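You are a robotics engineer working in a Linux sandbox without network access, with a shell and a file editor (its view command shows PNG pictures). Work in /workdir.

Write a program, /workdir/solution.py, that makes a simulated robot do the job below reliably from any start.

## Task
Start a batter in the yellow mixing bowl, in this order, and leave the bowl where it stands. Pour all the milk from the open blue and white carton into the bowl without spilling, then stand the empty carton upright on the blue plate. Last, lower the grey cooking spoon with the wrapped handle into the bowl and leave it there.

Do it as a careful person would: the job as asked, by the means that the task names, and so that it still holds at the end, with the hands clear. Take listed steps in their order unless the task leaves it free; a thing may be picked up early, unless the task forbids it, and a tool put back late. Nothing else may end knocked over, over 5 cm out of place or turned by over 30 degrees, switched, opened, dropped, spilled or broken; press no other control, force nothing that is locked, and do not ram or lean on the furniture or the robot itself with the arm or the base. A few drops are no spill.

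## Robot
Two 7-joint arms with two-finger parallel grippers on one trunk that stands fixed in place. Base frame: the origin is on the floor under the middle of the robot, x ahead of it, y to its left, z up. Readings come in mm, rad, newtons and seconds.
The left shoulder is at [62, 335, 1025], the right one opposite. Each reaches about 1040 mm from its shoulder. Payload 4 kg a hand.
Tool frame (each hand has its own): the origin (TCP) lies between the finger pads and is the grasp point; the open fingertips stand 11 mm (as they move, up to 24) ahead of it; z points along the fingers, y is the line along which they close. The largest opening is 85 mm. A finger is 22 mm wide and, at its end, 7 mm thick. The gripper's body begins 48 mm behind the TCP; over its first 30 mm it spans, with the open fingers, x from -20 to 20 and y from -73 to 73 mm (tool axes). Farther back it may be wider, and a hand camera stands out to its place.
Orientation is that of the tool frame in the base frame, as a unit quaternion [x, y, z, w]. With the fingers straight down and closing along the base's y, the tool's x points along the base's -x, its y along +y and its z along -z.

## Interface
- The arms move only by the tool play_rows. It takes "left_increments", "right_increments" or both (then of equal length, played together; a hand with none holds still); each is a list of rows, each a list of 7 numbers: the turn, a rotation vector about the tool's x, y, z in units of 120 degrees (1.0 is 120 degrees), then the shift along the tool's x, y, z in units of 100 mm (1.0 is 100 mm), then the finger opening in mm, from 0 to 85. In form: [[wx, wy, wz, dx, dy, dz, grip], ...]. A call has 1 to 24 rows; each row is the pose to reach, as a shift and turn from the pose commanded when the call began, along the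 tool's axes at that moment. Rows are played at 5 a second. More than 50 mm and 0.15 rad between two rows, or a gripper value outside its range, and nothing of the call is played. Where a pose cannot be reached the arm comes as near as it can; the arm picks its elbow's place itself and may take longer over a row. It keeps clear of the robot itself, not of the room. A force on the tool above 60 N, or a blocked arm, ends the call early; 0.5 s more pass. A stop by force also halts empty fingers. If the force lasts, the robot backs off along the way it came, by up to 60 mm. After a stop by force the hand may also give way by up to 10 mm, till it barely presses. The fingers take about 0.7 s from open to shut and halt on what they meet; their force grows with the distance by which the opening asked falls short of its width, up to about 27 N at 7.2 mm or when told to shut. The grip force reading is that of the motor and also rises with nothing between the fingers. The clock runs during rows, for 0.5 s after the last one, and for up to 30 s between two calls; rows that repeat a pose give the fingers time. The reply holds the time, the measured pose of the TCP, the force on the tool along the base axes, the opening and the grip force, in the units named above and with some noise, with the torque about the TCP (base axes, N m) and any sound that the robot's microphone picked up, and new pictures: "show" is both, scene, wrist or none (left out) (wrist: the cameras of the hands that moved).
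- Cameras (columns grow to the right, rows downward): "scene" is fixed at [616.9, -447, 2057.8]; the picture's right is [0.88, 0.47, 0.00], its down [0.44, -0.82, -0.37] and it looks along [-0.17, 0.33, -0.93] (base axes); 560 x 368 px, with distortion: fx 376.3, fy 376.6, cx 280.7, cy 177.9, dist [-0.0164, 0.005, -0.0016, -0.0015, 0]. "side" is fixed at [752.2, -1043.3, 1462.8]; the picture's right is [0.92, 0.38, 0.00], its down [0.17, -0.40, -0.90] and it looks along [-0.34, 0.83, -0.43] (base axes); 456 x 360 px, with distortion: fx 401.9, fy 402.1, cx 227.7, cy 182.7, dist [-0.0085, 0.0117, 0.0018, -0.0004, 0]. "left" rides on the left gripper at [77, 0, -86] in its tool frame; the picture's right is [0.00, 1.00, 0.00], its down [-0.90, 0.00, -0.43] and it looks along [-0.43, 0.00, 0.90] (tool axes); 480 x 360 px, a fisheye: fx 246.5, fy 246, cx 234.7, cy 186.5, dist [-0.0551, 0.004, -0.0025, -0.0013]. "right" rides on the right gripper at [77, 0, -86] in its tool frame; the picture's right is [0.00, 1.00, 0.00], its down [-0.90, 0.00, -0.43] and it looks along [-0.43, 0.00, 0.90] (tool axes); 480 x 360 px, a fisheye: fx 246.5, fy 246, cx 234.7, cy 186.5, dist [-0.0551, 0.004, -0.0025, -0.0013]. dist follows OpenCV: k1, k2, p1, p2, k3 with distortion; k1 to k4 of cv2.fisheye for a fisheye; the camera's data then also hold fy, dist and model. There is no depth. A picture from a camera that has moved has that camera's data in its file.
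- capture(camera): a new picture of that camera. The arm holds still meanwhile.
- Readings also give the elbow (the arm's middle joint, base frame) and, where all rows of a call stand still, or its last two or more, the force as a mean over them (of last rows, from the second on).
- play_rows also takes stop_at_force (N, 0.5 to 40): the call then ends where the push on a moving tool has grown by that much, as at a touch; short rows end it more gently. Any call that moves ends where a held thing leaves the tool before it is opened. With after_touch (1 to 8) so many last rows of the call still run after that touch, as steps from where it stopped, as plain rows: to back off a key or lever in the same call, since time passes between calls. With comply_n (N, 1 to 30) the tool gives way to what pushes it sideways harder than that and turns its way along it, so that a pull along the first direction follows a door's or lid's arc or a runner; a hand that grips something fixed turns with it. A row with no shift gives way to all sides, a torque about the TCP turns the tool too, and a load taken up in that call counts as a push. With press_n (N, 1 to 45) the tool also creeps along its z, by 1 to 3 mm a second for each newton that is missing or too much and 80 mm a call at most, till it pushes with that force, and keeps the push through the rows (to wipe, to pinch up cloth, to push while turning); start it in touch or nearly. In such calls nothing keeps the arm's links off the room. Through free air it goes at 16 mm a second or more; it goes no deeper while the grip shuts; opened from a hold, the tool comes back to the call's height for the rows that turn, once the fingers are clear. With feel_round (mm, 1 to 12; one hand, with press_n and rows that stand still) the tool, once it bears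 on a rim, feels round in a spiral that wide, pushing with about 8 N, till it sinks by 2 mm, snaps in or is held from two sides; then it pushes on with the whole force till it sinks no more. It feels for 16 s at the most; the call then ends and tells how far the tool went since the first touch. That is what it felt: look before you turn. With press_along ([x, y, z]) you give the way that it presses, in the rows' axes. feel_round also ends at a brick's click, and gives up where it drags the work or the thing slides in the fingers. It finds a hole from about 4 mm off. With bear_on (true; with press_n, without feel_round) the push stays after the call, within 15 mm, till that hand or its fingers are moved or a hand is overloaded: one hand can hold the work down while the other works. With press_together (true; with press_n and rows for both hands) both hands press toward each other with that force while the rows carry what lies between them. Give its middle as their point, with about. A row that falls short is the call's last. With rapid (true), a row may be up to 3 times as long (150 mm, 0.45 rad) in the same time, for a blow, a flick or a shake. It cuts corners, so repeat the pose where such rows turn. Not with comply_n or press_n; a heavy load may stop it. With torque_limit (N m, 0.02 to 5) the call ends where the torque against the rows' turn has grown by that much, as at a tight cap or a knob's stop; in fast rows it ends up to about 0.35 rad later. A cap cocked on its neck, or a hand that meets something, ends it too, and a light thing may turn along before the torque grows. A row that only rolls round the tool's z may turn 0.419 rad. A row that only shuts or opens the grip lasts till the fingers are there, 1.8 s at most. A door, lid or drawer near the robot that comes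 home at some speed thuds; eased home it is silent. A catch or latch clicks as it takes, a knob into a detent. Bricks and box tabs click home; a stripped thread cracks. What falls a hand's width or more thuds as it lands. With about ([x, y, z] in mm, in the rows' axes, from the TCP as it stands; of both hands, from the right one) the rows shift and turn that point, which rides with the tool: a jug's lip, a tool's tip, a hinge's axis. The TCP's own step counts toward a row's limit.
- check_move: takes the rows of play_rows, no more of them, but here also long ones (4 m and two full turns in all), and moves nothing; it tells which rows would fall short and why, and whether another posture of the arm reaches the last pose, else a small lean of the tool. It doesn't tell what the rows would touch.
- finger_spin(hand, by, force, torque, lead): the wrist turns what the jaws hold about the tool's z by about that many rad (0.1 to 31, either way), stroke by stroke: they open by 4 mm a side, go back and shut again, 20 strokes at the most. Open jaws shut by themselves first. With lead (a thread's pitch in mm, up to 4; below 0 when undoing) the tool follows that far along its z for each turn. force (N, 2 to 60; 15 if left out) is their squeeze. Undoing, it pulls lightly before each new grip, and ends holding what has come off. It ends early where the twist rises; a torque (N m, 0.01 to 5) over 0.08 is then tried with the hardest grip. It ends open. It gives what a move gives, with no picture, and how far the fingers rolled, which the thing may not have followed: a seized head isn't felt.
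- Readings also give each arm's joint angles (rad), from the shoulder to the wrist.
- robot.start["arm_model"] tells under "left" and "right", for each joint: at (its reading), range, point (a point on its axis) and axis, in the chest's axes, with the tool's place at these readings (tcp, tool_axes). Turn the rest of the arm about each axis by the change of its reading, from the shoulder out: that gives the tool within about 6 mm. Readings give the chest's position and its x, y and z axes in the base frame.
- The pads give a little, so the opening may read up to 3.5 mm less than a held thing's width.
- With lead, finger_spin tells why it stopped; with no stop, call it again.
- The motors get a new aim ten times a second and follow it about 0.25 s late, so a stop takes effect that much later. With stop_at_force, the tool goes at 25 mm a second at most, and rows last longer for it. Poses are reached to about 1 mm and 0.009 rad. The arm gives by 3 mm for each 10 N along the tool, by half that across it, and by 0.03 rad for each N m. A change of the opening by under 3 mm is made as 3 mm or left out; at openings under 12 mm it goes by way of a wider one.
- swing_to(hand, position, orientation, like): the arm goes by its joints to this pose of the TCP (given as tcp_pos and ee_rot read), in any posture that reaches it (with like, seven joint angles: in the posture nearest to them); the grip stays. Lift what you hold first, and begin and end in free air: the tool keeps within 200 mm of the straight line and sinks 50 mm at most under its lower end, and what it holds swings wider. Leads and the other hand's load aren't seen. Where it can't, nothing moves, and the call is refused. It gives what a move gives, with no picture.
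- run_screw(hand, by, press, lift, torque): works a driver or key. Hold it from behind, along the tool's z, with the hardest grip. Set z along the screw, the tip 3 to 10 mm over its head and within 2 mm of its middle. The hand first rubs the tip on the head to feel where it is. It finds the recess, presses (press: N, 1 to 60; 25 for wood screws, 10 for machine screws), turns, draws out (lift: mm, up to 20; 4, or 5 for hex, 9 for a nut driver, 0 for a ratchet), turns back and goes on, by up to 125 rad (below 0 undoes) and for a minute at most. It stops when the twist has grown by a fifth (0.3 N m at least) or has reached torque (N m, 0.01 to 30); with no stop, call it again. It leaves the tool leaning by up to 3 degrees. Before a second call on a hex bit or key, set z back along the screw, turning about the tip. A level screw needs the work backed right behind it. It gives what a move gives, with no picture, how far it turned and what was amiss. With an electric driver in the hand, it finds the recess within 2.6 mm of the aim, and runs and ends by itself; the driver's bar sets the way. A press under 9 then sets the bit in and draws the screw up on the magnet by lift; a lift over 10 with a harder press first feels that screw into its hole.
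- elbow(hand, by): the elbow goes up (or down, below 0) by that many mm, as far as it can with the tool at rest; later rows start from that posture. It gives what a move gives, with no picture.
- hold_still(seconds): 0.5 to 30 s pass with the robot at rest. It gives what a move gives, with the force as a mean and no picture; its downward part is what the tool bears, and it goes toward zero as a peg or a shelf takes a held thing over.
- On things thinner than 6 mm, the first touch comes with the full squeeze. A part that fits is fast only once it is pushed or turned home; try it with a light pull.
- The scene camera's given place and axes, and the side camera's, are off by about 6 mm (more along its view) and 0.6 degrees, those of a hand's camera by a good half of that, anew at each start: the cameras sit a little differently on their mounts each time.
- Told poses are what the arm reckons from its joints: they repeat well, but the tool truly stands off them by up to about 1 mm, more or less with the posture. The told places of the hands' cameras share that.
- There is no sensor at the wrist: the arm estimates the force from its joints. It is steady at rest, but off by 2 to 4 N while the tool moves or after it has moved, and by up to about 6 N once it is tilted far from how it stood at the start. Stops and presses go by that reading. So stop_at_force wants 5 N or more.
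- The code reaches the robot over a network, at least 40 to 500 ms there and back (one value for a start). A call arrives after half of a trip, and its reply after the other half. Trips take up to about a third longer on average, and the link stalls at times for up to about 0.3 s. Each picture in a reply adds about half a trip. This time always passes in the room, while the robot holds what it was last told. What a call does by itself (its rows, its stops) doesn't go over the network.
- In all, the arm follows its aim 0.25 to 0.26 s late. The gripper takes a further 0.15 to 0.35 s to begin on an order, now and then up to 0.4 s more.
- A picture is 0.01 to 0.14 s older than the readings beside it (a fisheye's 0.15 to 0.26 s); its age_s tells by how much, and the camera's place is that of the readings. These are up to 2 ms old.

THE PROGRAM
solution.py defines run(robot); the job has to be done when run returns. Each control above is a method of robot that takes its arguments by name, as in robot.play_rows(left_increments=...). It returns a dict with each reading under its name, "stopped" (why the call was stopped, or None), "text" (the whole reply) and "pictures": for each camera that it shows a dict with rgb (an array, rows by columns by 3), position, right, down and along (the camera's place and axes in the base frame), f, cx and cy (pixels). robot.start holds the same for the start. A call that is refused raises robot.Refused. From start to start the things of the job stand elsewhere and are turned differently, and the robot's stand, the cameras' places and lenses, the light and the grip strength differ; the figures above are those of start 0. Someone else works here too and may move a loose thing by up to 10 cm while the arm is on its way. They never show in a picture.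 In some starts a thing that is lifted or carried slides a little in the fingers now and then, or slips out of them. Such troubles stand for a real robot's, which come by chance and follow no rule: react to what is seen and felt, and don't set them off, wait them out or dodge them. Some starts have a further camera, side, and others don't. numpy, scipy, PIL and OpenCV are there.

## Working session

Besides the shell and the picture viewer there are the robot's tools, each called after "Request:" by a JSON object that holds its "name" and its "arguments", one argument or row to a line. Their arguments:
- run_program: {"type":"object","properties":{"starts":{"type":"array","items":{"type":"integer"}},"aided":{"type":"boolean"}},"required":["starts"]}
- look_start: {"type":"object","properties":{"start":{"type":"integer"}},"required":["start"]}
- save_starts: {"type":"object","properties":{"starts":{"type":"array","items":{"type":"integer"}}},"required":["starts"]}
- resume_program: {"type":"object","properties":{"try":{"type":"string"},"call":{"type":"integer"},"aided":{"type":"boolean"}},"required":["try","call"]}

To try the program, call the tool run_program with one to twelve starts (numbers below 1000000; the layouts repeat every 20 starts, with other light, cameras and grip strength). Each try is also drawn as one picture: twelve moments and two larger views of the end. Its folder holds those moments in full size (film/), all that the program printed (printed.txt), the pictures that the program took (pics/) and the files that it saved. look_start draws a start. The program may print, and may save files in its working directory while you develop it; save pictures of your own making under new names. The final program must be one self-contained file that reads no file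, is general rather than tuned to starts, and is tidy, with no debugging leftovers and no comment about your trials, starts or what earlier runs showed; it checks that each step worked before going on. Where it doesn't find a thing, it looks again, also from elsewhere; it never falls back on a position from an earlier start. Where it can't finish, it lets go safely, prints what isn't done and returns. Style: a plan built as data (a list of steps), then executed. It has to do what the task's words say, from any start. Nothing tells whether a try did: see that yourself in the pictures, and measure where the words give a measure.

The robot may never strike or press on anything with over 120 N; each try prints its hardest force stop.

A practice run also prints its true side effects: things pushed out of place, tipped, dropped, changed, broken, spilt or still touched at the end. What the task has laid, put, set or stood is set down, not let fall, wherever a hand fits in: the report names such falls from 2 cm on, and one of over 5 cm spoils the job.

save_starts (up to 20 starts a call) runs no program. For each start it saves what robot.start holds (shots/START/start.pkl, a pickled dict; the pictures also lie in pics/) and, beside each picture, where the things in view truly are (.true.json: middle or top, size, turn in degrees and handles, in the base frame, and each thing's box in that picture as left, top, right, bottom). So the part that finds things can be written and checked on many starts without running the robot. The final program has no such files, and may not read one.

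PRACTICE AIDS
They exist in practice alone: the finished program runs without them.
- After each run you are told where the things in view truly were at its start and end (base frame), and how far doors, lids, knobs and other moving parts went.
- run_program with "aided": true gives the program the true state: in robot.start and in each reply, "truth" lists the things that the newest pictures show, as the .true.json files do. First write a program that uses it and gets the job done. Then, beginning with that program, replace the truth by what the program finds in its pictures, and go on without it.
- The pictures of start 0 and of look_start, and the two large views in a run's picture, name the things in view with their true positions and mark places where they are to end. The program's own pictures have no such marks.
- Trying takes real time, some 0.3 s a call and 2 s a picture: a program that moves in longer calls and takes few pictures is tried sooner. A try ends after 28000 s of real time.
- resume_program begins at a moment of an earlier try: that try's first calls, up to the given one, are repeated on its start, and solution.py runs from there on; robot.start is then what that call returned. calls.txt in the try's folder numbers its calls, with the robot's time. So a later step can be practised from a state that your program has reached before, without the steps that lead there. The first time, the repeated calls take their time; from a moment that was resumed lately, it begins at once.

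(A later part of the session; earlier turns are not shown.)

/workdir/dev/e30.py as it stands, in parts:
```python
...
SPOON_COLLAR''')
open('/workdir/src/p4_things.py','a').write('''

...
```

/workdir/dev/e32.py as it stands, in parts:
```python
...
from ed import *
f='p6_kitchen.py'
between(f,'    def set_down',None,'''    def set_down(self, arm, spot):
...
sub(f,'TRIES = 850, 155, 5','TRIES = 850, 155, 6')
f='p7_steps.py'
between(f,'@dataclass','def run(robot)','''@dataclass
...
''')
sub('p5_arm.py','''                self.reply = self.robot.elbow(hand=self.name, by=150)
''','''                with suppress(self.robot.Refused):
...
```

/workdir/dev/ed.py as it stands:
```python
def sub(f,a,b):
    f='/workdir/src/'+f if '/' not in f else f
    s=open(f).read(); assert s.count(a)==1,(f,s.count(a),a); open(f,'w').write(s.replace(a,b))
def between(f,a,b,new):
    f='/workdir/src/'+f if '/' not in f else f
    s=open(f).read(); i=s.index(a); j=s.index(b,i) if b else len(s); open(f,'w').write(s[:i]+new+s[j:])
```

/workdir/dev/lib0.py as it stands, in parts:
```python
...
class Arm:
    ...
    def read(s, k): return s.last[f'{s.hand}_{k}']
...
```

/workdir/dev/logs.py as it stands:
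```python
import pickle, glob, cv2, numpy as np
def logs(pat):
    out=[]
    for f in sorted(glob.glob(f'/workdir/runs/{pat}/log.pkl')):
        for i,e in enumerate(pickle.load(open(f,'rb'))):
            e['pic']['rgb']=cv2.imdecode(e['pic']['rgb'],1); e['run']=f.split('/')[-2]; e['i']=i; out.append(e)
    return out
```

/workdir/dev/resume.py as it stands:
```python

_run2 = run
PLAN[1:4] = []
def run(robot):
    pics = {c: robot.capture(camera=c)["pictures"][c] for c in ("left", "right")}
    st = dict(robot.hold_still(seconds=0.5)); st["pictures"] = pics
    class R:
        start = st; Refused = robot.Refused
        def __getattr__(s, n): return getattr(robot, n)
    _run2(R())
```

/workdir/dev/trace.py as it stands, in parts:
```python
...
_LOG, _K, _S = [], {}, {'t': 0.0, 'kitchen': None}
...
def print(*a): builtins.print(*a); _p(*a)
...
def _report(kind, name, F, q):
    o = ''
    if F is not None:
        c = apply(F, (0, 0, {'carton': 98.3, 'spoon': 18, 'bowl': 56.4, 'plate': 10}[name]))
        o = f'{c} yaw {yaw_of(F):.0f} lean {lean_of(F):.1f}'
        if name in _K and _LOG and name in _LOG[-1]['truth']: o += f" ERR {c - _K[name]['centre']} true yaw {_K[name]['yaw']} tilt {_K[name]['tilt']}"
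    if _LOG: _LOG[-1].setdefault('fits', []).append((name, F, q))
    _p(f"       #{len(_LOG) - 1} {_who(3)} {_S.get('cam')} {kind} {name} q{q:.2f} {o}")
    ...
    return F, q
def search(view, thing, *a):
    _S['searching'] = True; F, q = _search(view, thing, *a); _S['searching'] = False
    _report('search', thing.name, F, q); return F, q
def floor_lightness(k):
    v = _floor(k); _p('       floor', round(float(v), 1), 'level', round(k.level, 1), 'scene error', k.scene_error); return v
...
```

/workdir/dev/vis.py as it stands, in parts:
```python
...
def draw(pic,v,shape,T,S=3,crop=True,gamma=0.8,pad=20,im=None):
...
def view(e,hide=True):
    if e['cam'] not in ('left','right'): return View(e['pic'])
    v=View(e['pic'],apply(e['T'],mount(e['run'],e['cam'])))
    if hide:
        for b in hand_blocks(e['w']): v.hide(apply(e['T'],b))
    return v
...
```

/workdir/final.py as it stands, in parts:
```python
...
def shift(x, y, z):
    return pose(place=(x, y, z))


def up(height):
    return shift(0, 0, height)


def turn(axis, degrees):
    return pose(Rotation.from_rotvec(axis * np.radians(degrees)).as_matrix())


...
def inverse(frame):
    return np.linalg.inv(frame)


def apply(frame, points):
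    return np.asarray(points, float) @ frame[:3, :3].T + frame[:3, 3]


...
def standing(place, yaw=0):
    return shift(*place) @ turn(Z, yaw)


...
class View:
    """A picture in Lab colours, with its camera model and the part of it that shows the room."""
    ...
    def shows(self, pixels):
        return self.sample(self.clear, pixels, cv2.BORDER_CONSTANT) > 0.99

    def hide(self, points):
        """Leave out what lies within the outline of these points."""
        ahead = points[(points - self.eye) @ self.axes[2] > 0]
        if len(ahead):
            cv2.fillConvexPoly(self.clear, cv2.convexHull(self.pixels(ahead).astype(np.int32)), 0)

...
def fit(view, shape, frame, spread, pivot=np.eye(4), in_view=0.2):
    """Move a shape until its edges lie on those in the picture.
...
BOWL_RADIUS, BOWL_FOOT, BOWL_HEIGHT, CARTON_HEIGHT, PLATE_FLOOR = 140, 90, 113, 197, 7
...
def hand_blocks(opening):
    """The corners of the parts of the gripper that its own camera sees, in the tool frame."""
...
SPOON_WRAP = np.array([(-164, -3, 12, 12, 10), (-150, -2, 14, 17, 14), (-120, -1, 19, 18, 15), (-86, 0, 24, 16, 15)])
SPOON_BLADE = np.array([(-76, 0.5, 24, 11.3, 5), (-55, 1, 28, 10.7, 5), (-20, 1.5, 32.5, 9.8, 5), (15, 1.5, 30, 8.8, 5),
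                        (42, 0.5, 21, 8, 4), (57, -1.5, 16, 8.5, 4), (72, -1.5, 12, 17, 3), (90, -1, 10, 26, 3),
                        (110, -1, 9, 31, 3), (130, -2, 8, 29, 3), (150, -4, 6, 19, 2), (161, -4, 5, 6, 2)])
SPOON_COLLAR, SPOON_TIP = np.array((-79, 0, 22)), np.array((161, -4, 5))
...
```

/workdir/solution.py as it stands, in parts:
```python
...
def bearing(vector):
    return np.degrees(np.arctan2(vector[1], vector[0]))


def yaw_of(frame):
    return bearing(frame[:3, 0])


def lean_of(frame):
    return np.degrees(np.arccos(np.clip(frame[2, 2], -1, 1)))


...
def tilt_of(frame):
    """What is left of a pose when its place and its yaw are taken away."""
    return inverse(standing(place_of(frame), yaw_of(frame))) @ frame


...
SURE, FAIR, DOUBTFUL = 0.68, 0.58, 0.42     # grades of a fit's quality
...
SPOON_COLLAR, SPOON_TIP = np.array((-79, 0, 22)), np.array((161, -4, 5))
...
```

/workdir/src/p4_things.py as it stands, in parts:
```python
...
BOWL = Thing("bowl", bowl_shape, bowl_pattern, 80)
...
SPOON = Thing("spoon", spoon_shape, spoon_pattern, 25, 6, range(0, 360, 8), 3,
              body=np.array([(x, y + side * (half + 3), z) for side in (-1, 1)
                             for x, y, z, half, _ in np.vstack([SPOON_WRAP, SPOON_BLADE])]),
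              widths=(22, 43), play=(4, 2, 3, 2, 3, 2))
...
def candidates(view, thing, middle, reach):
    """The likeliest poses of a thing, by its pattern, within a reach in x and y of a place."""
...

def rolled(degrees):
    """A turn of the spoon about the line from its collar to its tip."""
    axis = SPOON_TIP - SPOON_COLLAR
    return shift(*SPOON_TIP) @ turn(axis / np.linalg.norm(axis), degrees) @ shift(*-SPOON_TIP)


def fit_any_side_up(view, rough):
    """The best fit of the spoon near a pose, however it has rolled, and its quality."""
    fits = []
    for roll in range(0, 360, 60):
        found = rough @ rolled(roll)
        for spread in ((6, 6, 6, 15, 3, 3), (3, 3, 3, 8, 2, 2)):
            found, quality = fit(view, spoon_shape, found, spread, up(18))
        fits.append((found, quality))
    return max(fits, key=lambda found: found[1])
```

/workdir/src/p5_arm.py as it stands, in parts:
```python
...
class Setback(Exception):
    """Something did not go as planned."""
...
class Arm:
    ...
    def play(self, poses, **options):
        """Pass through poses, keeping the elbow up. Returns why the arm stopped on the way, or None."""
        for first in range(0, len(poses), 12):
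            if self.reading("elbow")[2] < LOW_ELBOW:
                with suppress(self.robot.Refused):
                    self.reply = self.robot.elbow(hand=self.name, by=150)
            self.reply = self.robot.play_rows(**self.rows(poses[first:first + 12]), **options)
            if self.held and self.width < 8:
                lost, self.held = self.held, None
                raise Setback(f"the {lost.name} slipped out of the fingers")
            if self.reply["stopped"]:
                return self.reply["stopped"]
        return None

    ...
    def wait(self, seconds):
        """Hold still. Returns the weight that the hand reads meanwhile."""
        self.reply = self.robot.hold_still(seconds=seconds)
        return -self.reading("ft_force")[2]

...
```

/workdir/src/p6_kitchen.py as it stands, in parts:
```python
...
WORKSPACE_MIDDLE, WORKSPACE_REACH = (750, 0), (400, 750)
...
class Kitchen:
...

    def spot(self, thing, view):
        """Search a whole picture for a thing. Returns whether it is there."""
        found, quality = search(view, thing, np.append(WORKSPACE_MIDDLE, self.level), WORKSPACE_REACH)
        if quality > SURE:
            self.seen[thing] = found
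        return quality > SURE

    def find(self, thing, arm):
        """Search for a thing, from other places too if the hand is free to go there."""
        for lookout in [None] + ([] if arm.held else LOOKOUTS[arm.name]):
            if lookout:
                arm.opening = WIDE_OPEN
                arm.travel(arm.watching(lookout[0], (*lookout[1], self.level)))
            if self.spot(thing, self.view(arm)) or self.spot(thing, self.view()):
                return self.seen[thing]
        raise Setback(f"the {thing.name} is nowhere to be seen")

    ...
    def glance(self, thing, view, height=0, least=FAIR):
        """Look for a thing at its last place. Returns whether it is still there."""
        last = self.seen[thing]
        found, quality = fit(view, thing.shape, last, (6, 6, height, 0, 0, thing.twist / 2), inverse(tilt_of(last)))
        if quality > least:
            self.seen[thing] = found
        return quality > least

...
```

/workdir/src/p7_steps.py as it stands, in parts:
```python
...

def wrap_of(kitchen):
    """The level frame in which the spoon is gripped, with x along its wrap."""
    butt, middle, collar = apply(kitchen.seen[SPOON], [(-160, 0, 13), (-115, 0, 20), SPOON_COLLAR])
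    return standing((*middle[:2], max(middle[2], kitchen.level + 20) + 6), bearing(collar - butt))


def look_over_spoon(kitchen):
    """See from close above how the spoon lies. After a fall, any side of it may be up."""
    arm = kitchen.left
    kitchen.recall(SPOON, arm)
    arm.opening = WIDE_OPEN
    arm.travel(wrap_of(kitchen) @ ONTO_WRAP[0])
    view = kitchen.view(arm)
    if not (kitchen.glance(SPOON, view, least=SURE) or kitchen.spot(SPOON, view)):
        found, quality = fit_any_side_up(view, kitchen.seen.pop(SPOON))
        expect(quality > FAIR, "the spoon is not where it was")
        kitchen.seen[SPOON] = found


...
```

View /workdir/pics/z.png

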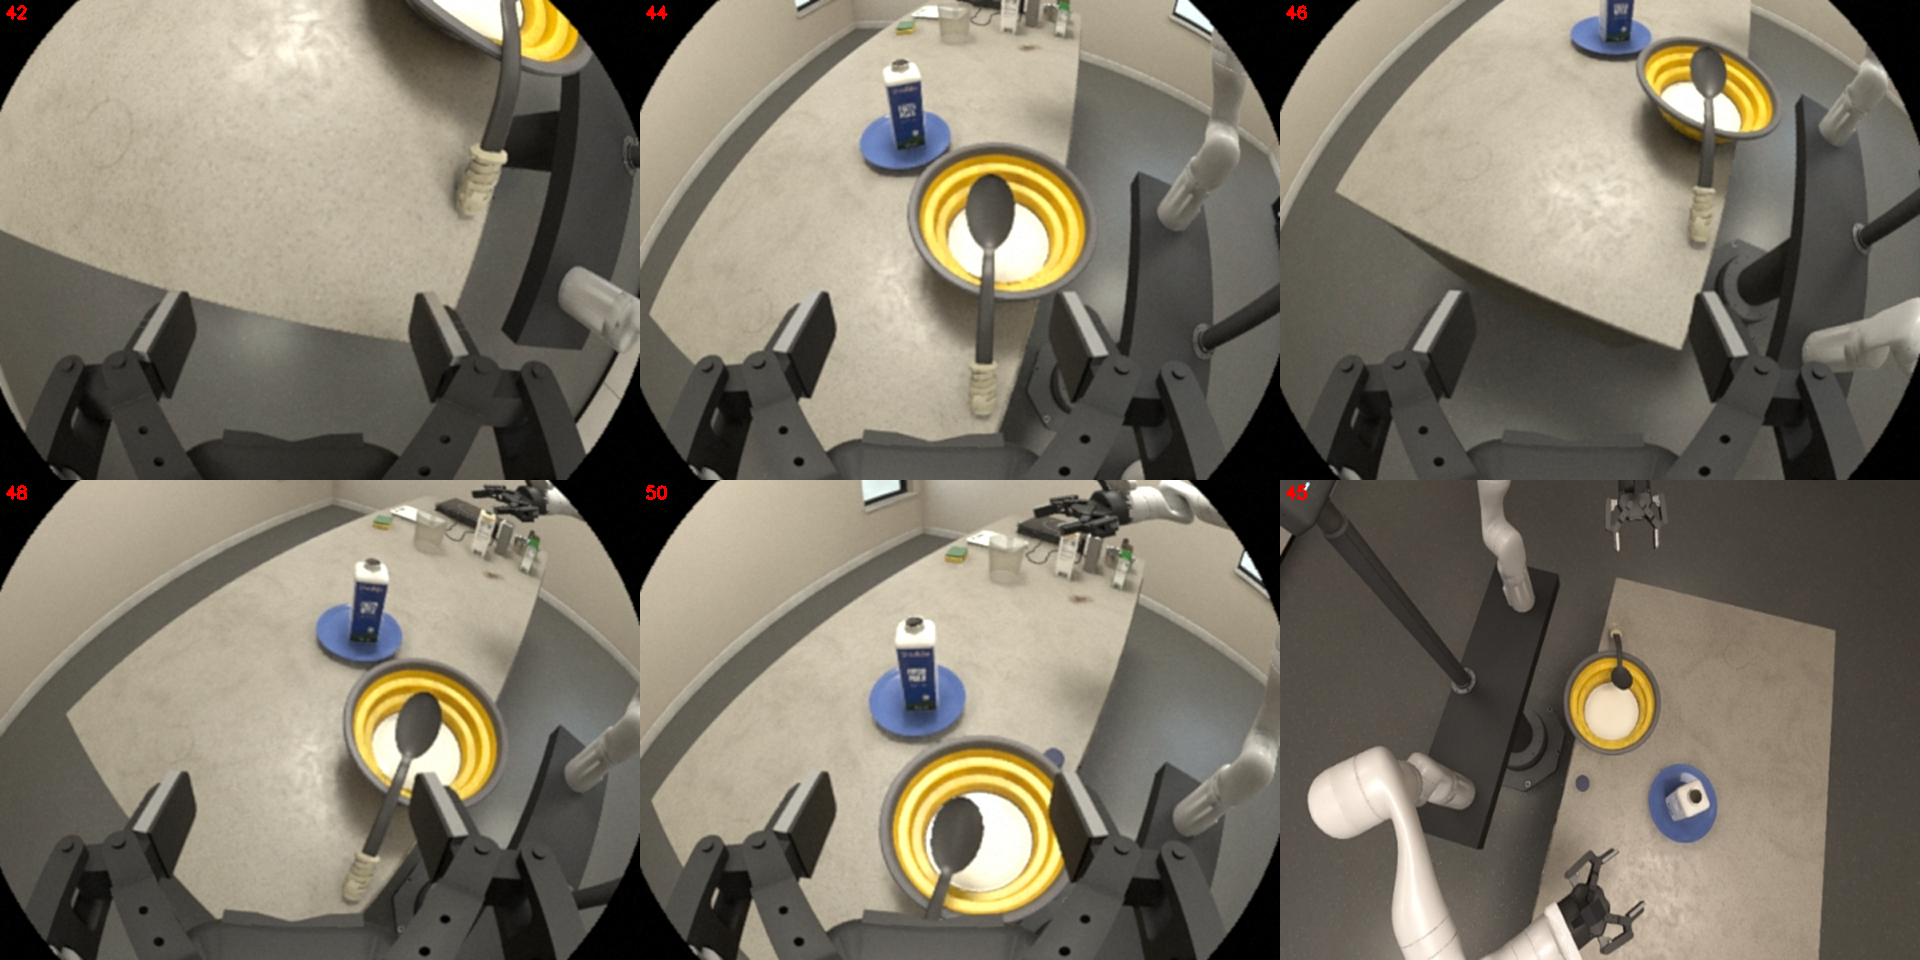

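```bash
cd /workdir; cp -r src src_v28; cat dev/ed.py; python - <<'E'
import sys; sys.path.insert(0,'dev')
s=open('src/p4_things.py').read()
s=s.replace('''def fit_any_side_up(view, rough):
    """The best fit of the spoon near a pose, however it has rolled, and its quality."""
    fits = []
    for roll in range(0, 360, 60):
        found = rough @ rolled(roll)
        for spread in ((6, 6, 6, 15, 3, 3), (3, 3, 3, 8, 2, 2)):
            found, quality = fit(view, spoon_shape, found, spread, up(18))
        fits.append((found, quality))
    return max(fits, key=lambda found: found[1])
''','''def fit_any_side_up(view, rough, in_view=0.2):
    """The best fit of the spoon near a pose, however it has rolled, and its quality."""
    fits = []
    for roll in range(0, 360, 60):
        found = rough @ rolled(roll)
        for spread in ((6, 6, 6, 15, 3, 3), (3, 3, 3, 8, 2, 2)):
            found, quality = fit(view, spoon_shape, found, spread, up(18), in_view)
        fits.append((found, quality))
    return max(fits, key=lambda found: found[1])


def propped_candidates(view, bowl):
    """The likeliest poses of the spoon, by its pattern, of those in which it bears on the bowl's rim."""
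    spots = np.array(list(product(range(-144, 130, 14), (-25, 0, 25), [SPOON.level])))
    lies = np.array([shift(7 - BOWL_RADIUS, 0, BOWL_HEIGHT) @ turn(Z, askew) @ turn(Y, pitch) @ shift(along, 0, -22)
                     for askew in range(-60, 61, 4) for pitch in range(-50, 31, 10) for along in range(-80, 121, 20)])
    points = np.array([apply(lie, spots) for lie in lies])
    rated = []
    for around in range(0, 360, 4):
        pixels = view.pixels(apply(bowl @ turn(Z, around), points))
        colours, seen = view.colours(pixels), view.shows(pixels)
        score = np.min([(colours[:, a].mean(axis=1) - colours[:, b].mean(axis=1)) @ cue
                        for a, b, cue in SPOON.pattern(*spots.T[:2])], axis=0) * (seen.mean(axis=1) > 0.8)
        rated.append((score.max(), bowl @ turn(Z, around) @ lies[score.argmax()]))
    return [frame for _, frame in sorted(rated, key=lambda pair: -pair[0])[:3]]
''')
open('src/p4_things.py','w').write(s)
E
cat > dev/t27.py <<'E'
from vis import *
import time
def V(e):
    v=View(e['pic'],apply(e['T'],e['mount']))
    for b in hand_blocks(e['w']): v.hide(apply(e['T'],b))
    return v
def show(F): return f"{apply(F,(0,0,18))} {Rotation.from_matrix(F[:3,:3]).as_euler('ZYX',degrees=True)}"
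if __name__=='__main__':
  L=logs('028_start100')
  for i in (42,44,46,48,50):
    e=L[i]; t=time.time(); v=V(e)
    C=propped_candidates(v,e['seen']['bowl']); print(i,round(time.time()-t,2),e['truth']['spoon']['centre'])
    for c in C:
        t=time.time(); F,q=fit_any_side_up(v,c,0.6); print('   ',show(c),'->',round(q,2),show(F),round(time.time()-t,2))
E
cd dev; python t27.py
```

```text
def sub(f,a,b):
    f='/workdir/src/'+f if '/' not in f else f
    s=open(f).read(); assert s.count(a)==1,(f,s.count(a),a); open(f,'w').write(s.replace(a,b))
def between(f,a,b,new):
    f='/workdir/src/'+f if '/' not in f else f
    s=open(f).read(); i=s.index(a); j=s.index(b,i) if b else len(s); open(f,'w').write(s[:i]+new+s[j:])
42 1.37 [473.0, 132.0, 949.0]
    [551.9 164.5 999.1] [-144.   30.    0.] -> 0.26 [544.8 168.  996.9] [-145.4   31.5   -7.3] 0.46
    [542.6 164.5 999.1] [-144.   30.    0.] -> 0.23 [544.5 167.8 996.4] [-145.4   31.4   -7.3] 0.47
    [382.  129.9 938.3] [-84. -20.   0.] -> 0.42 [390.  133.1 951.8] [-76.7 -12.7 -50.7] 0.35
44 1.18 [473.0, 132.0, 949.0]
    [476.  122.4 958.6] [-84.   0.   0.] -> 0.59 [477.6 116.3 938.8] [-74.4  -8.6  -1.9] 0.39
    [488.5 104.3 955.2] [-80.  10.   0.] -> 0.55 [480.4 108.9 945.2] [-75.1   6.7   0.2] 0.4
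    [ 465.  -106.   972.5] [160. -10.   0.] -> 0.51 [455.8 -94.1 970.9] [158.  -11.1  -3.3] 0.36
46 1.19 [473.0, 132.0, 949.0]
    [604.9 -41.8 958.6] [52.  0.  0.] -> 0.48 [597.6 -49.  955.9] [50.8 -8.2 55.2] 0.36
    [620.9 -10.2 959.1] [-172.  -30.    0.] -> 0.64 [646.7   4.4 967.7] [168.4 -27.8 128. ] 0.35
    [529.9 -14.  917.8] [-120.   20.    0.] -> 0.47 [533.5  -6.8 916.2] [-118.9   24.7  -88.2] 0.37
48 1.19 [473.0, 132.0, 949.0]
    [488.7 103.3 958.6] [-80.   0.   0.] -> 0.58 [480.1 107.2 930.6] [-75.7   1.2   0.6] 0.4
    [498.1  21.2 899.1] [-88.  30.  -0.] -> 0.66 [482.3  38.7 885.4] [-81.8  28.8 -54.8] 0.39
    [572.8 -50.7 993. ] [ 64. -20.   0.] -> 0.62 [582.8 -46.4 971.8] [ 66.6 -20.4  24.3] 0.4
50 1.36 [473.0, 132.0, 949.0]
    [ 593.1   26.9 1006. ] [-96. -50.   0.] -> 0.52 [585.4  15.4 994.4] [-100.9  -52.5  -60.8] 0.42
    [588.1  61.1 990.7] [144. -50.   0.] -> 0.58 [ 569.6   56.3 1008. ] [128.1 -40.6  58.6] 0.41
    [ 589.9   41.1 1006. ] [-84. -50.  -0.] -> 0.61 [583.2  40.5 980.3] [-77.6 -56.7 -58.5] 0.42
```

```bash
cd /workdir/dev; cat > t28.py <<'E'
from t27 import *
L=logs('028_start100'); ims=[]
for i in (42,44,46,48,50,45):
    e=L[i]; v=V(e) if i!=45 else View(e['pic'])
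    R=standing((473,132,949),-72)@turn(Y,-42)@up(-18)
    F,q=fit_any_side_up(v,R,0.6); F,q=fit(v,spoon_shape,F,(3,3,3,3,3,2),up(18),0.6); print(i,round(q,2),show(F),apply(inverse(e['seen']['bowl'])@F,[(-164,-3,12),SPOON_TIP]).ravel())
    ims.append(draw(e['pic'],v,spoon_shape,F,S=2,crop=False))
H=min(i.shape[0] for i in ims); W=min(i.shape[1] for i in ims)
im=np.vstack([np.hstack([i[:H,:W] for i in ims[k:k+3]]) for k in (0,3)])
cv2.imwrite('../pics/z.png',cv2.resize(im[...,::-1],None,fx=.66,fy=.66,interpolation=cv2.INTER_AREA))
E
python t28.py
```

```text
42 0.79 [481.9 135.9 961.3] [-71.5 -33.4  -0.5] [-52.9 271.9  16.3  33.3  10.7 189.6]
44 0.92 [475.1 132.5 955.1] [-72.5 -30.9   1.6] [-58.9 272.7  16.   25.3   3.2 177. ]
46 0.86 [476.2 137.3 956.4] [-73.2 -31.6   0.9] [-56.  277.   15.8  24.4   8.2 180. ]
48 0.88 [475.2 133.6 952.2] [-72.1 -32.9   0.3] [-58.8 270.5   8.5  25.3   6.9 179.1]
50 0.6 [480.8 123.5 934.9] [ -74.3  -30.9 -169.3] [-46.3 272.5   6.7  27.9   7.4 179.6]
45 0.92 [478.3 121.8 955.5] [-70.6 -39.5  -9.6] [-56.2 246.5  -2.6  26.5   5.2 198.8]
```

View /workdir/pics/z.png

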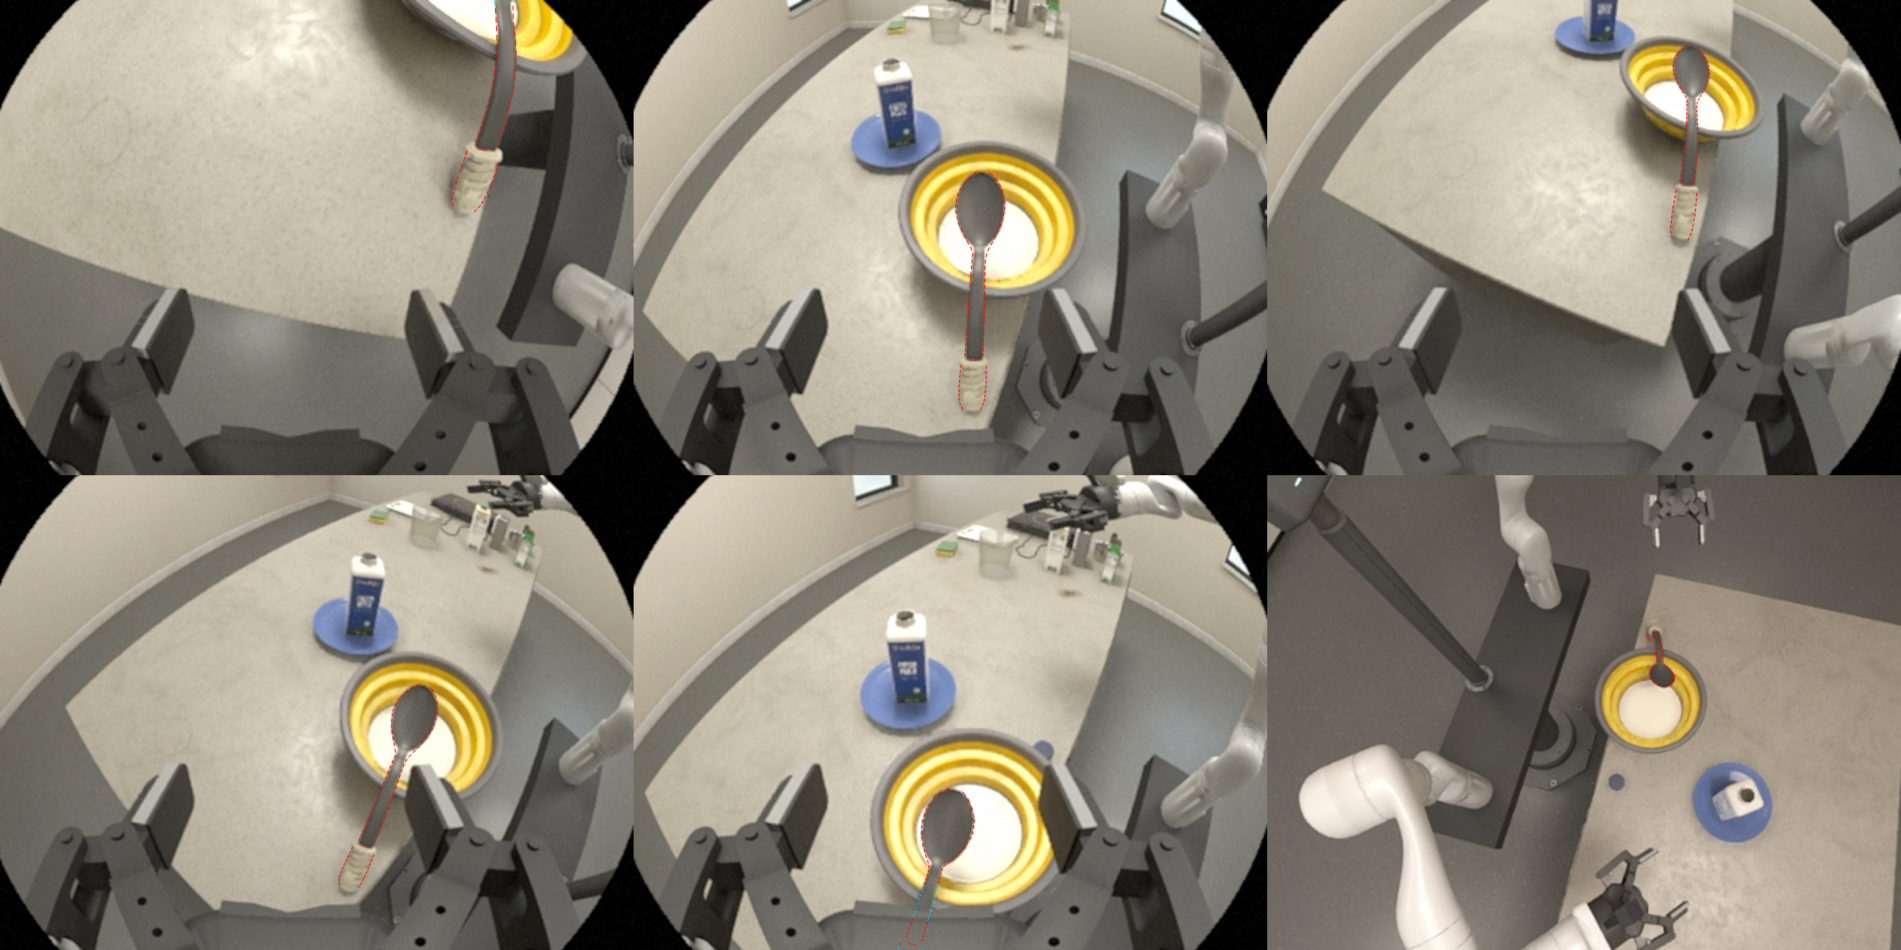

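```bash
cd /workdir/dev; python - <<'E'
from ed import *
between('p4_things.py','def propped_candidates',None,'''def propped_candidates(view, bowl):
    """The likeliest of the poses in which the spoon bears on the bowl's rim, by how its dark blade stands out."""
    blade, wrap = SPOON_BLADE[1:, :3], SPOON_WRAP[1:, :3] - 6 * X
    half = SPOON_BLADE[1:, 3:4] * Y
    dark = np.vstack([blade + 0.6 * half, blade - 0.6 * half, blade[[0, 0, 0, -2]] - 10 * X])
    light = np.vstack([blade + half + 7 * Y, blade - half - 7 * Y, wrap, SPOON_TIP + 10 * X])
    lies = [shift(7 - BOWL_RADIUS, 0, BOWL_HEIGHT) @ turn(Z, askew) @ turn(Y, pitch) @ shift(along, 0, -22)
            for askew, pitch, along in product(range(-60, 61, 4), range(-50, 31, 8), range(-80, 121, 16))]
    lies = [lie for lie in lies if apply(lie, SPOON.body)[:, 2].min() > -10]
    points = np.array([apply(lie, [light, dark]) for lie in lies])
    rated = []
    for around in range(0, 360, 3):
        pixels = view.pixels(apply(bowl @ turn(Z, around), points))
        lightness = view.colours(pixels)[..., 0]
        contrast = np.clip(lightness[:, 0] - lightness[:, 1], -10, 20) * view.shows(pixels).all(axis=1)
        score = contrast.mean(axis=1)
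        rated.append((score.max(), bowl @ turn(Z, around) @ lies[score.argmax()]))
    return [frame for _, frame in sorted(rated, key=lambda pair: -pair[0])[:3]]
''')
E
python t27.py
```

```text
42 1.73 [473.0, 132.0, 949.0]
    [471.8  99.2 943.1] [-115.   30.    0.] -> 0.4 [470.8  95.2 937.1] [-121.9   36.4   40. ] 0.38
    [476.4 123.8 959.1] [-112.   30.    0.] -> 0.38 [477.5 117.9 952.1] [-107.6   28.3    2.3] 0.39
    [476.  100.9 943.1] [-122.   30.    0.] -> 0.4 [476.7  93.  937.8] [-124.9   40.  -161.5] 0.4
44 1.59 [473.0, 132.0, 949.0]
    [476.4 121.2 958.8] [-72. -18.   0.] -> 0.92 [475.1 132.5 955.3] [-72.5 -30.7   1.6] 0.36
    [483.2 121.7 958.8] [-75. -18.   0.] -> 0.92 [475.1 132.5 955.3] [-72.5 -30.7   1.6] 0.34
    [615.6 -75.1 958. ] [-153.   -2.    0.] -> 0.52 [635.7 -57.8 951.3] [-159.6   -6.3  101.3] 0.34
46 1.6 [473.0, 132.0, 949.0]
    [472.6 132.9 950.3] [-72. -34.  -0.] -> 0.86 [476.1 137.  956.1] [-73.1 -31.7   0.9] 0.44
    [558.1 168.3 999.1] [-82.  30.   0.] -> 0.49 [558.5 157.8 998.9] [-82.4  32.   25. ] 0.41
    [562.4 163.9 999.1] [-81.  30.   0.] -> 0.49 [ 559.6  156.3 1002.1] [-78.9  29.3 -47.3] 0.42
48 1.79 [473.0, 132.0, 949.0]
    [472.6 132.9 950.3] [-72. -34.  -0.] -> 0.89 [475.3 133.6 952.6] [-72.2 -32.3   0.4] 0.4
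    [626.4 -47.6 958. ] [-141.   -2.    0.] -> 0.54 [631.7 -56.1 957.9] [-146.1    8.7  170.6] 0.41
    [479.7 135.1 952. ] [-75. -26.  -0.] -> 0.9 [475.2 133.6 952.2] [-72.1 -32.7   0.2] 0.39
50 1.73 [473.0, 132.0, 949.0]
    [535.9 -52.7 994.1] [111. -26.   0.] -> 0.39 [545.8 -45.7 996.5] [ 118.4  -21.6 -152.7] 0.42
    [ 573.8   59.  1009. ] [-75. -50.   0.] -> 0.61 [ 559.4   58.4 1027.1] [-67.  -54.4 -47.6] 0.38
    [ 545.4  -29.5 1013. ] [122. -34.   0.] -> 0.44 [ 554.9  -30.6 1008.2] [ 127.2  -26.5 -149.4] 0.43
```

```bash
cd /workdir/dev; cat > t29.py <<'E'
from t27 import *
import sys
def best(v,bowl): return max((fit_any_side_up(v,c,0.6) for c in propped_candidates(v,bowl)),key=lambda f:f[1])
for run in sorted(glob.glob('/workdir/runs/028_*')):
    L=logs(run.split('/')[-1])
    if sys.argv[1]=='pos':
        E=[e for e in L if e['tag']=='lay_spoon']
    else:
        E=[e for e in L if e['cam']=='left' and ('floor' in e['tag'] or e['tag'].startswith('take_spoon/locate'))][1:3]
    for e in E:
        F,q=best(V(e),e['seen']['bowl']); t=e['truth'].get('spoon',{})
        print(e['run'],e['i'],e['tag'],round(q,2),show(F),t.get('centre'),t.get('yaw'),t.get('tilt'),flush=True)
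E
(python t29.py pos > /tmp/pos.txt &) ; python t29.py neg > /tmp/neg.txt; cat /tmp/pos.txt /tmp/neg.txt
```

```text
028_start102 42 lay_spoon 0.89 [545.1  -2.4 921.5] [-90.4  17.8   5.3] [539.0, 3.0, 937.0] -89.0 20
028_start103 42 lay_spoon 0.95 [546.4  51.3 929.3] [-89.8  18.    6.2] [539.0, 54.0, 937.0] -89.0 20
028_start106 44 lay_spoon 0.89 [492.7  49.1 929.4] [-89.3  18.8   6.9] [488.0, 53.0, 937.0] -88.0 21
028_start107 45 lay_spoon 0.8 [545.6  93.7 923.6] [-91.4  22.1  -7.7] [537.0, 102.0, 935.0] -91.0 28
028_start125 45 lay_spoon 0.6 [670.8 -82.3 954.3] [-173.8  -10.5  127.6] [538.0, 51.0, 935.0] -90.0 28
028_start131 42 lay_spoon 0.84 [544.3  49.6 924.2] [-92.5  23.7  -8.1] [537.0, 53.0, 935.0] -92.0 28
028_start139 45 lay_spoon 0.9 [542.3  49.9 925.7] [-89.9  18.6   6.3] [538.0, 53.0, 937.0] -89.0 21
028_start141 43 lay_spoon 0.89 [545.7  -4.7 926.2] [-90.2  17.9   5.9] [538.0, 1.0, 937.0] -89.0 21
028_start148 53 lay_spoon 0.91 [546.   98.6 925. ] [-90.   18.1   6.3] [539.0, 104.0, 937.0] -89.0 20
028_start153 48 lay_spoon 0.9 [545.4  -1.1 928.7] [-88.3  18.6   6.5] [540.0, 3.0, 937.0] -88.0 21
028_start154 42 lay_spoon 0.82 [543.2  -3.7 921.1] [-91.5  23.   -8.4] [537.0, 2.0, 935.0] -90.0 28
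028_start100 17 pour_milk/floor_lightness/floor_lightness 0.56 [ 547.3 -102.   949.8] [27.2 -2.4 72.9] [538.0, 258.0, 868.0] -112.0 8
028_start100 26 take_spoon/locate 0.46 [ 583.7    7.8 1042.1] [122.  -45.8 101.4] [538.0, 258.0, 868.0] -112.0 8
028_start102 17 pour_milk/floor_lightness/floor_lightness 0.5 [ 632.3 -108.3  955. ] [-104.4    6.3  -71. ] [588.0, 208.0, 868.0] -112.0 8
028_start102 26 take_spoon/locate 0.54 [658.  -37.6 930.9] [-60.9  10.6 -87.2] [588.0, 208.0, 868.0] -112.0 8
028_start103 17 pour_milk/floor_lightness/floor_lightness 0.45 [703.7  63.4 941.8] [-125.7  -11.9   87.9] [588.0, 258.0, 868.0] -112.0 8
028_start103 26 take_spoon/locate 0.49 [699.   64.9 950.5] [-117.4   -2.7  166.6] [588.0, 258.0, 868.0] -112.0 8
028_start106 17 pour_milk/floor_lightness/floor_lightness 0.71 [571.1 -53.1 970.3] [ 69.4 -18.6  57.2] [538.0, 258.0, 868.0] -112.0 8
028_start106 26 take_spoon/locate 0.49 [640.9  14.1 959. ] [-128.6    0.   172. ] [538.0, 258.0, 868.0] -112.0 8
028_start107 17 pour_milk/floor_lightness/floor_lightness 0.46 [ 646.6   75.2 1026.5] [-77.2 -39.2  60.3] [588.0, 308.0, 868.0] -112.0 8
028_start107 26 take_spoon/locate 0.55 [649.9 -88.1 947.1] [176.7 -10.8 -53.2] [588.0, 308.0, 868.0] -112.0 8
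028_start125 20 pour_milk/floor_lightness/floor_lightness 0.7 [573.  -74.8 978.9] [ 46.3 -24.7  12.2] [588.0, 258.0, 868.0] -112.0 8
028_start125 29 take_spoon/locate 0.59 [662.    5.2 929.8] [-64.2  11.5 -85.4] [588.0, 258.0, 868.0] -112.0 8
028_start131 17 pour_milk/floor_lightness/floor_lightness 0.53 [629.3 -70.  955.7] [-108.9    6.9  -72.1] [588.0, 258.0, 868.0] -112.0 8
028_start131 26 take_spoon/locate 0.54 [658.1   3.8 941.5] [-67.4   9.8 -82.8] [588.0, 258.0, 868.0] -112.0 8
028_start139 20 pour_milk/floor_lightness/floor_lightness 0.44 [ 645.5   32.1 1031.3] [-77.1 -38.9  64. ] [588.0, 258.0, 868.0] -112.0 8
028_start139 29 take_spoon/locate 0.58 [655.9   8.7 939.8] [-64.7  11.7 -85.3] [588.0, 258.0, 868.0] -112.0 8
028_start141 18 pour_milk/floor_lightness/floor_lightness 0.52 [ 630.3 -115.8  956.9] [-106.2    7.4  -69.9] [588.0, 208.0, 868.0] -112.0 8
028_start141 27 take_spoon/locate 0.48 [714.3 -65.2 950.8] [-143.3  -11.1   -3.9] [588.0, 208.0, 868.0] -112.0 8
028_start148 28 pour_milk/floor_lightness/floor_lightness 0.45 [ 640.8   77.6 1031.2] [-74.3 -41.2  67.5] [588.0, 308.0, 868.0] -112.0 8
028_start148 37 take_spoon/locate 0.43 [687.2  72.8 953. ] [-116.6    1.1  118.2] [588.0, 308.0, 868.0] -112.0 8
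028_start153 23 pour_milk/floor_lightness/floor_lightness 0.56 [ 493.4  -77.7 1026.8] [ 27.3 -41.4   5.7] [588.0, 208.0, 868.0] -112.0 8
028_start153 32 take_spoon/locate 0.41 [671.5 -44.1 946.8] [-106.9    8.    99.6] [588.0, 208.0, 868.0] -112.0 8
028_start154 17 pour_milk/floor_lightness/floor_lightness 0.65 [ 562.5 -120.8  987.3] [ 44.1 -25.8  11.7] [588.0, 208.0, 868.0] -112.0 8
028_start154 26 take_spoon/locate 0.55 [657.2 -40.8 938.1] [-64.9  10.3 -84.8] [588.0, 208.0, 868.0] -112.0 8
```

```bash
cd /workdir/dev; python - <<'E'
from ed import *
between('p4_things.py','def search(view','def rolled','''def best_of(fits):
    return max(fits, key=lambda found: found[1], default=(None, 0))


def search(view, thing, middle, reach):
    """The best fit of a thing that stands somewhere near a place, and its quality."""
    return best_of(fit(view, thing.shape, frame, (8, 8, 0, 0, 0, thing.twist), in_view=0.6)
                   for frame in candidates(view, thing, middle, reach))


''')
sub('p4_things.py','''    return max(fits, key=lambda found: found[1])
''','''    return best_of(fits)
''')
sub('p4_things.py','key=lambda pair: -pair[0])[:3]]','key=lambda pair: -pair[0])[:4]]')
between('p6_kitchen.py','    def spot(self','    def find(','''    def spot(self, thing, view):
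        """Search a whole picture for a thing. Returns whether it is there.

        The hands' fisheye cameras are near enough to make out a spoon that has fallen any way.
        """
        middle = np.append(WORKSPACE_MIDDLE, self.level)
        found, quality = search(view, thing, middle, WORKSPACE_REACH)
        if quality <= SURE and thing is SPOON and view.fisheye:
            roughs = candidates(view, SPOON, middle, WORKSPACE_REACH) + propped_candidates(view, self.seen[BOWL])
            found, quality = best_of(fit_any_side_up(view, rough, in_view=0.6) for rough in roughs)
        if quality > SURE:
            self.seen[thing] = found
        return quality > SURE

''')
sub('p6_kitchen.py','''        found, quality = fit(view, thing.shape, last, (6, 6, height, 0, 0, thing.twist / 2), inverse(tilt_of(last)))
''','''        propped = thing is SPOON and apply(last, SPOON.body)[:, 2].max() > self.level + 90
        spread = (6, 6, 6, 0, 3, 2) if propped else (6, 6, height, 0, 0, thing.twist / 2)
        found, quality = fit(view, thing.shape, last, spread, inverse(tilt_of(last)))
''')
between('p7_steps.py','def wrap_of','def look_over_spoon','''def wrap_of(kitchen):
    """The frame in which the spoon is gripped: x along its wrap and sloping as it does, y level."""
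    spoon = kitchen.seen[SPOON]
    butt, middle, collar = apply(spoon, [(-160, 0, 13), (-115, 0, 20), SPOON_COLLAR])
    slope = turn(Y, -np.degrees(np.arcsin(spoon[2, 0])))
    return standing((*middle[:2], max(middle[2], kitchen.level + 20)), bearing(collar - butt)) @ slope @ up(6)


''')
sub('p5_arm.py','''            if self.held and self.width < 8:
                lost, self.held = self.held, None
                raise Setback(f"the {lost.name} slipped out of the fingers")
            if self.reply["stopped"]:
                return self.reply["stopped"]
''','''            stop = self.reply["stopped"]
            if stop and "left the tool" in stop:
                self.wait(1)
            if self.held and self.width < 8:
                lost, self.held = self.held, None
                raise Setback(f"the {lost.name} slipped out of the fingers")
            if stop:
                return stop
''')
E
python - <<'E'
s=open('/workdir/dev/trace.py').read()
s=s.replace("def floor_lightness(k):","""_any = fit_any_side_up
def fit_any_side_up(view, *a, **k):
    _S['searching'] = True; F, q = _any(view, *a, **k); _S['searching'] = False
    _report('anyside', 'spoon', F, q); return F, q
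def floor_lightness(k):""")
s=s.replace("o = f'{c} yaw {yaw_of(F):.0f} lean {lean_of(F):.1f}'","o = f'{c} yaw {yaw_of(F):.0f} lean {lean_of(F):.1f} pitch {-np.degrees(np.arcsin(F[2,0])):.0f}'")
open('/workdir/dev/trace.py','w').write(s)
E
cd /workdir; bash dev/mk.sh; cat dev/resume.py >> solution.py
```

```text
1091 final.py
```

Request:
{"name": "resume_program", "arguments": {
  "try": "028_start100",
  "call": 112,
  "aided": true
}}

```text
start 100: the program ran to its end; ended at 220 s after 51 calls; force stops 0; side effects: none; picture: runs/029_start100/film.png
truly, at the start (base frame, mm): blue milk carton middle [528.0, -424.0, 948.0], turned -93.0 degrees; yellow mixing bowl middle [488.0, -11.0, 906.0], turned 90.0 degrees; side plate middle [747.0, -198.0, 860.0], turned -2.0 degrees; grey cooking spoon middle [538.0, 258.0, 868.0], turned -112.0 degrees; carton cap middle [450.0, -220.0, 857.0], turned 90.0 degrees
truly, at the end (base frame, mm): blue milk carton middle [741.0, -206.0, 955.0], turned -144.0 degrees; yellow mixing bowl middle [487.0, -13.0, 906.0], turned 90.0 degrees; side plate middle [747.0, -198.0, 860.0], turned -2.0 degrees; grey cooking spoon middle [488.0, 54.0, 937.0], turned -89.0 degrees; carton cap middle [450.0, -220.0, 857.0], turned 90.0 degrees
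truly, parts that move: middle shallow island drawer slides from 0 (shut) to 430 (open) mm: 0 at the start, 0 to 0 on the way, 0 at the end; left shallow island drawer slides from 0 (shut) to 430 (open) mm: 0 at the start, 0 to 0 on the way, 0 at the end
The milk and the spoon are in the bowl, and the carton stands on the plate.
```

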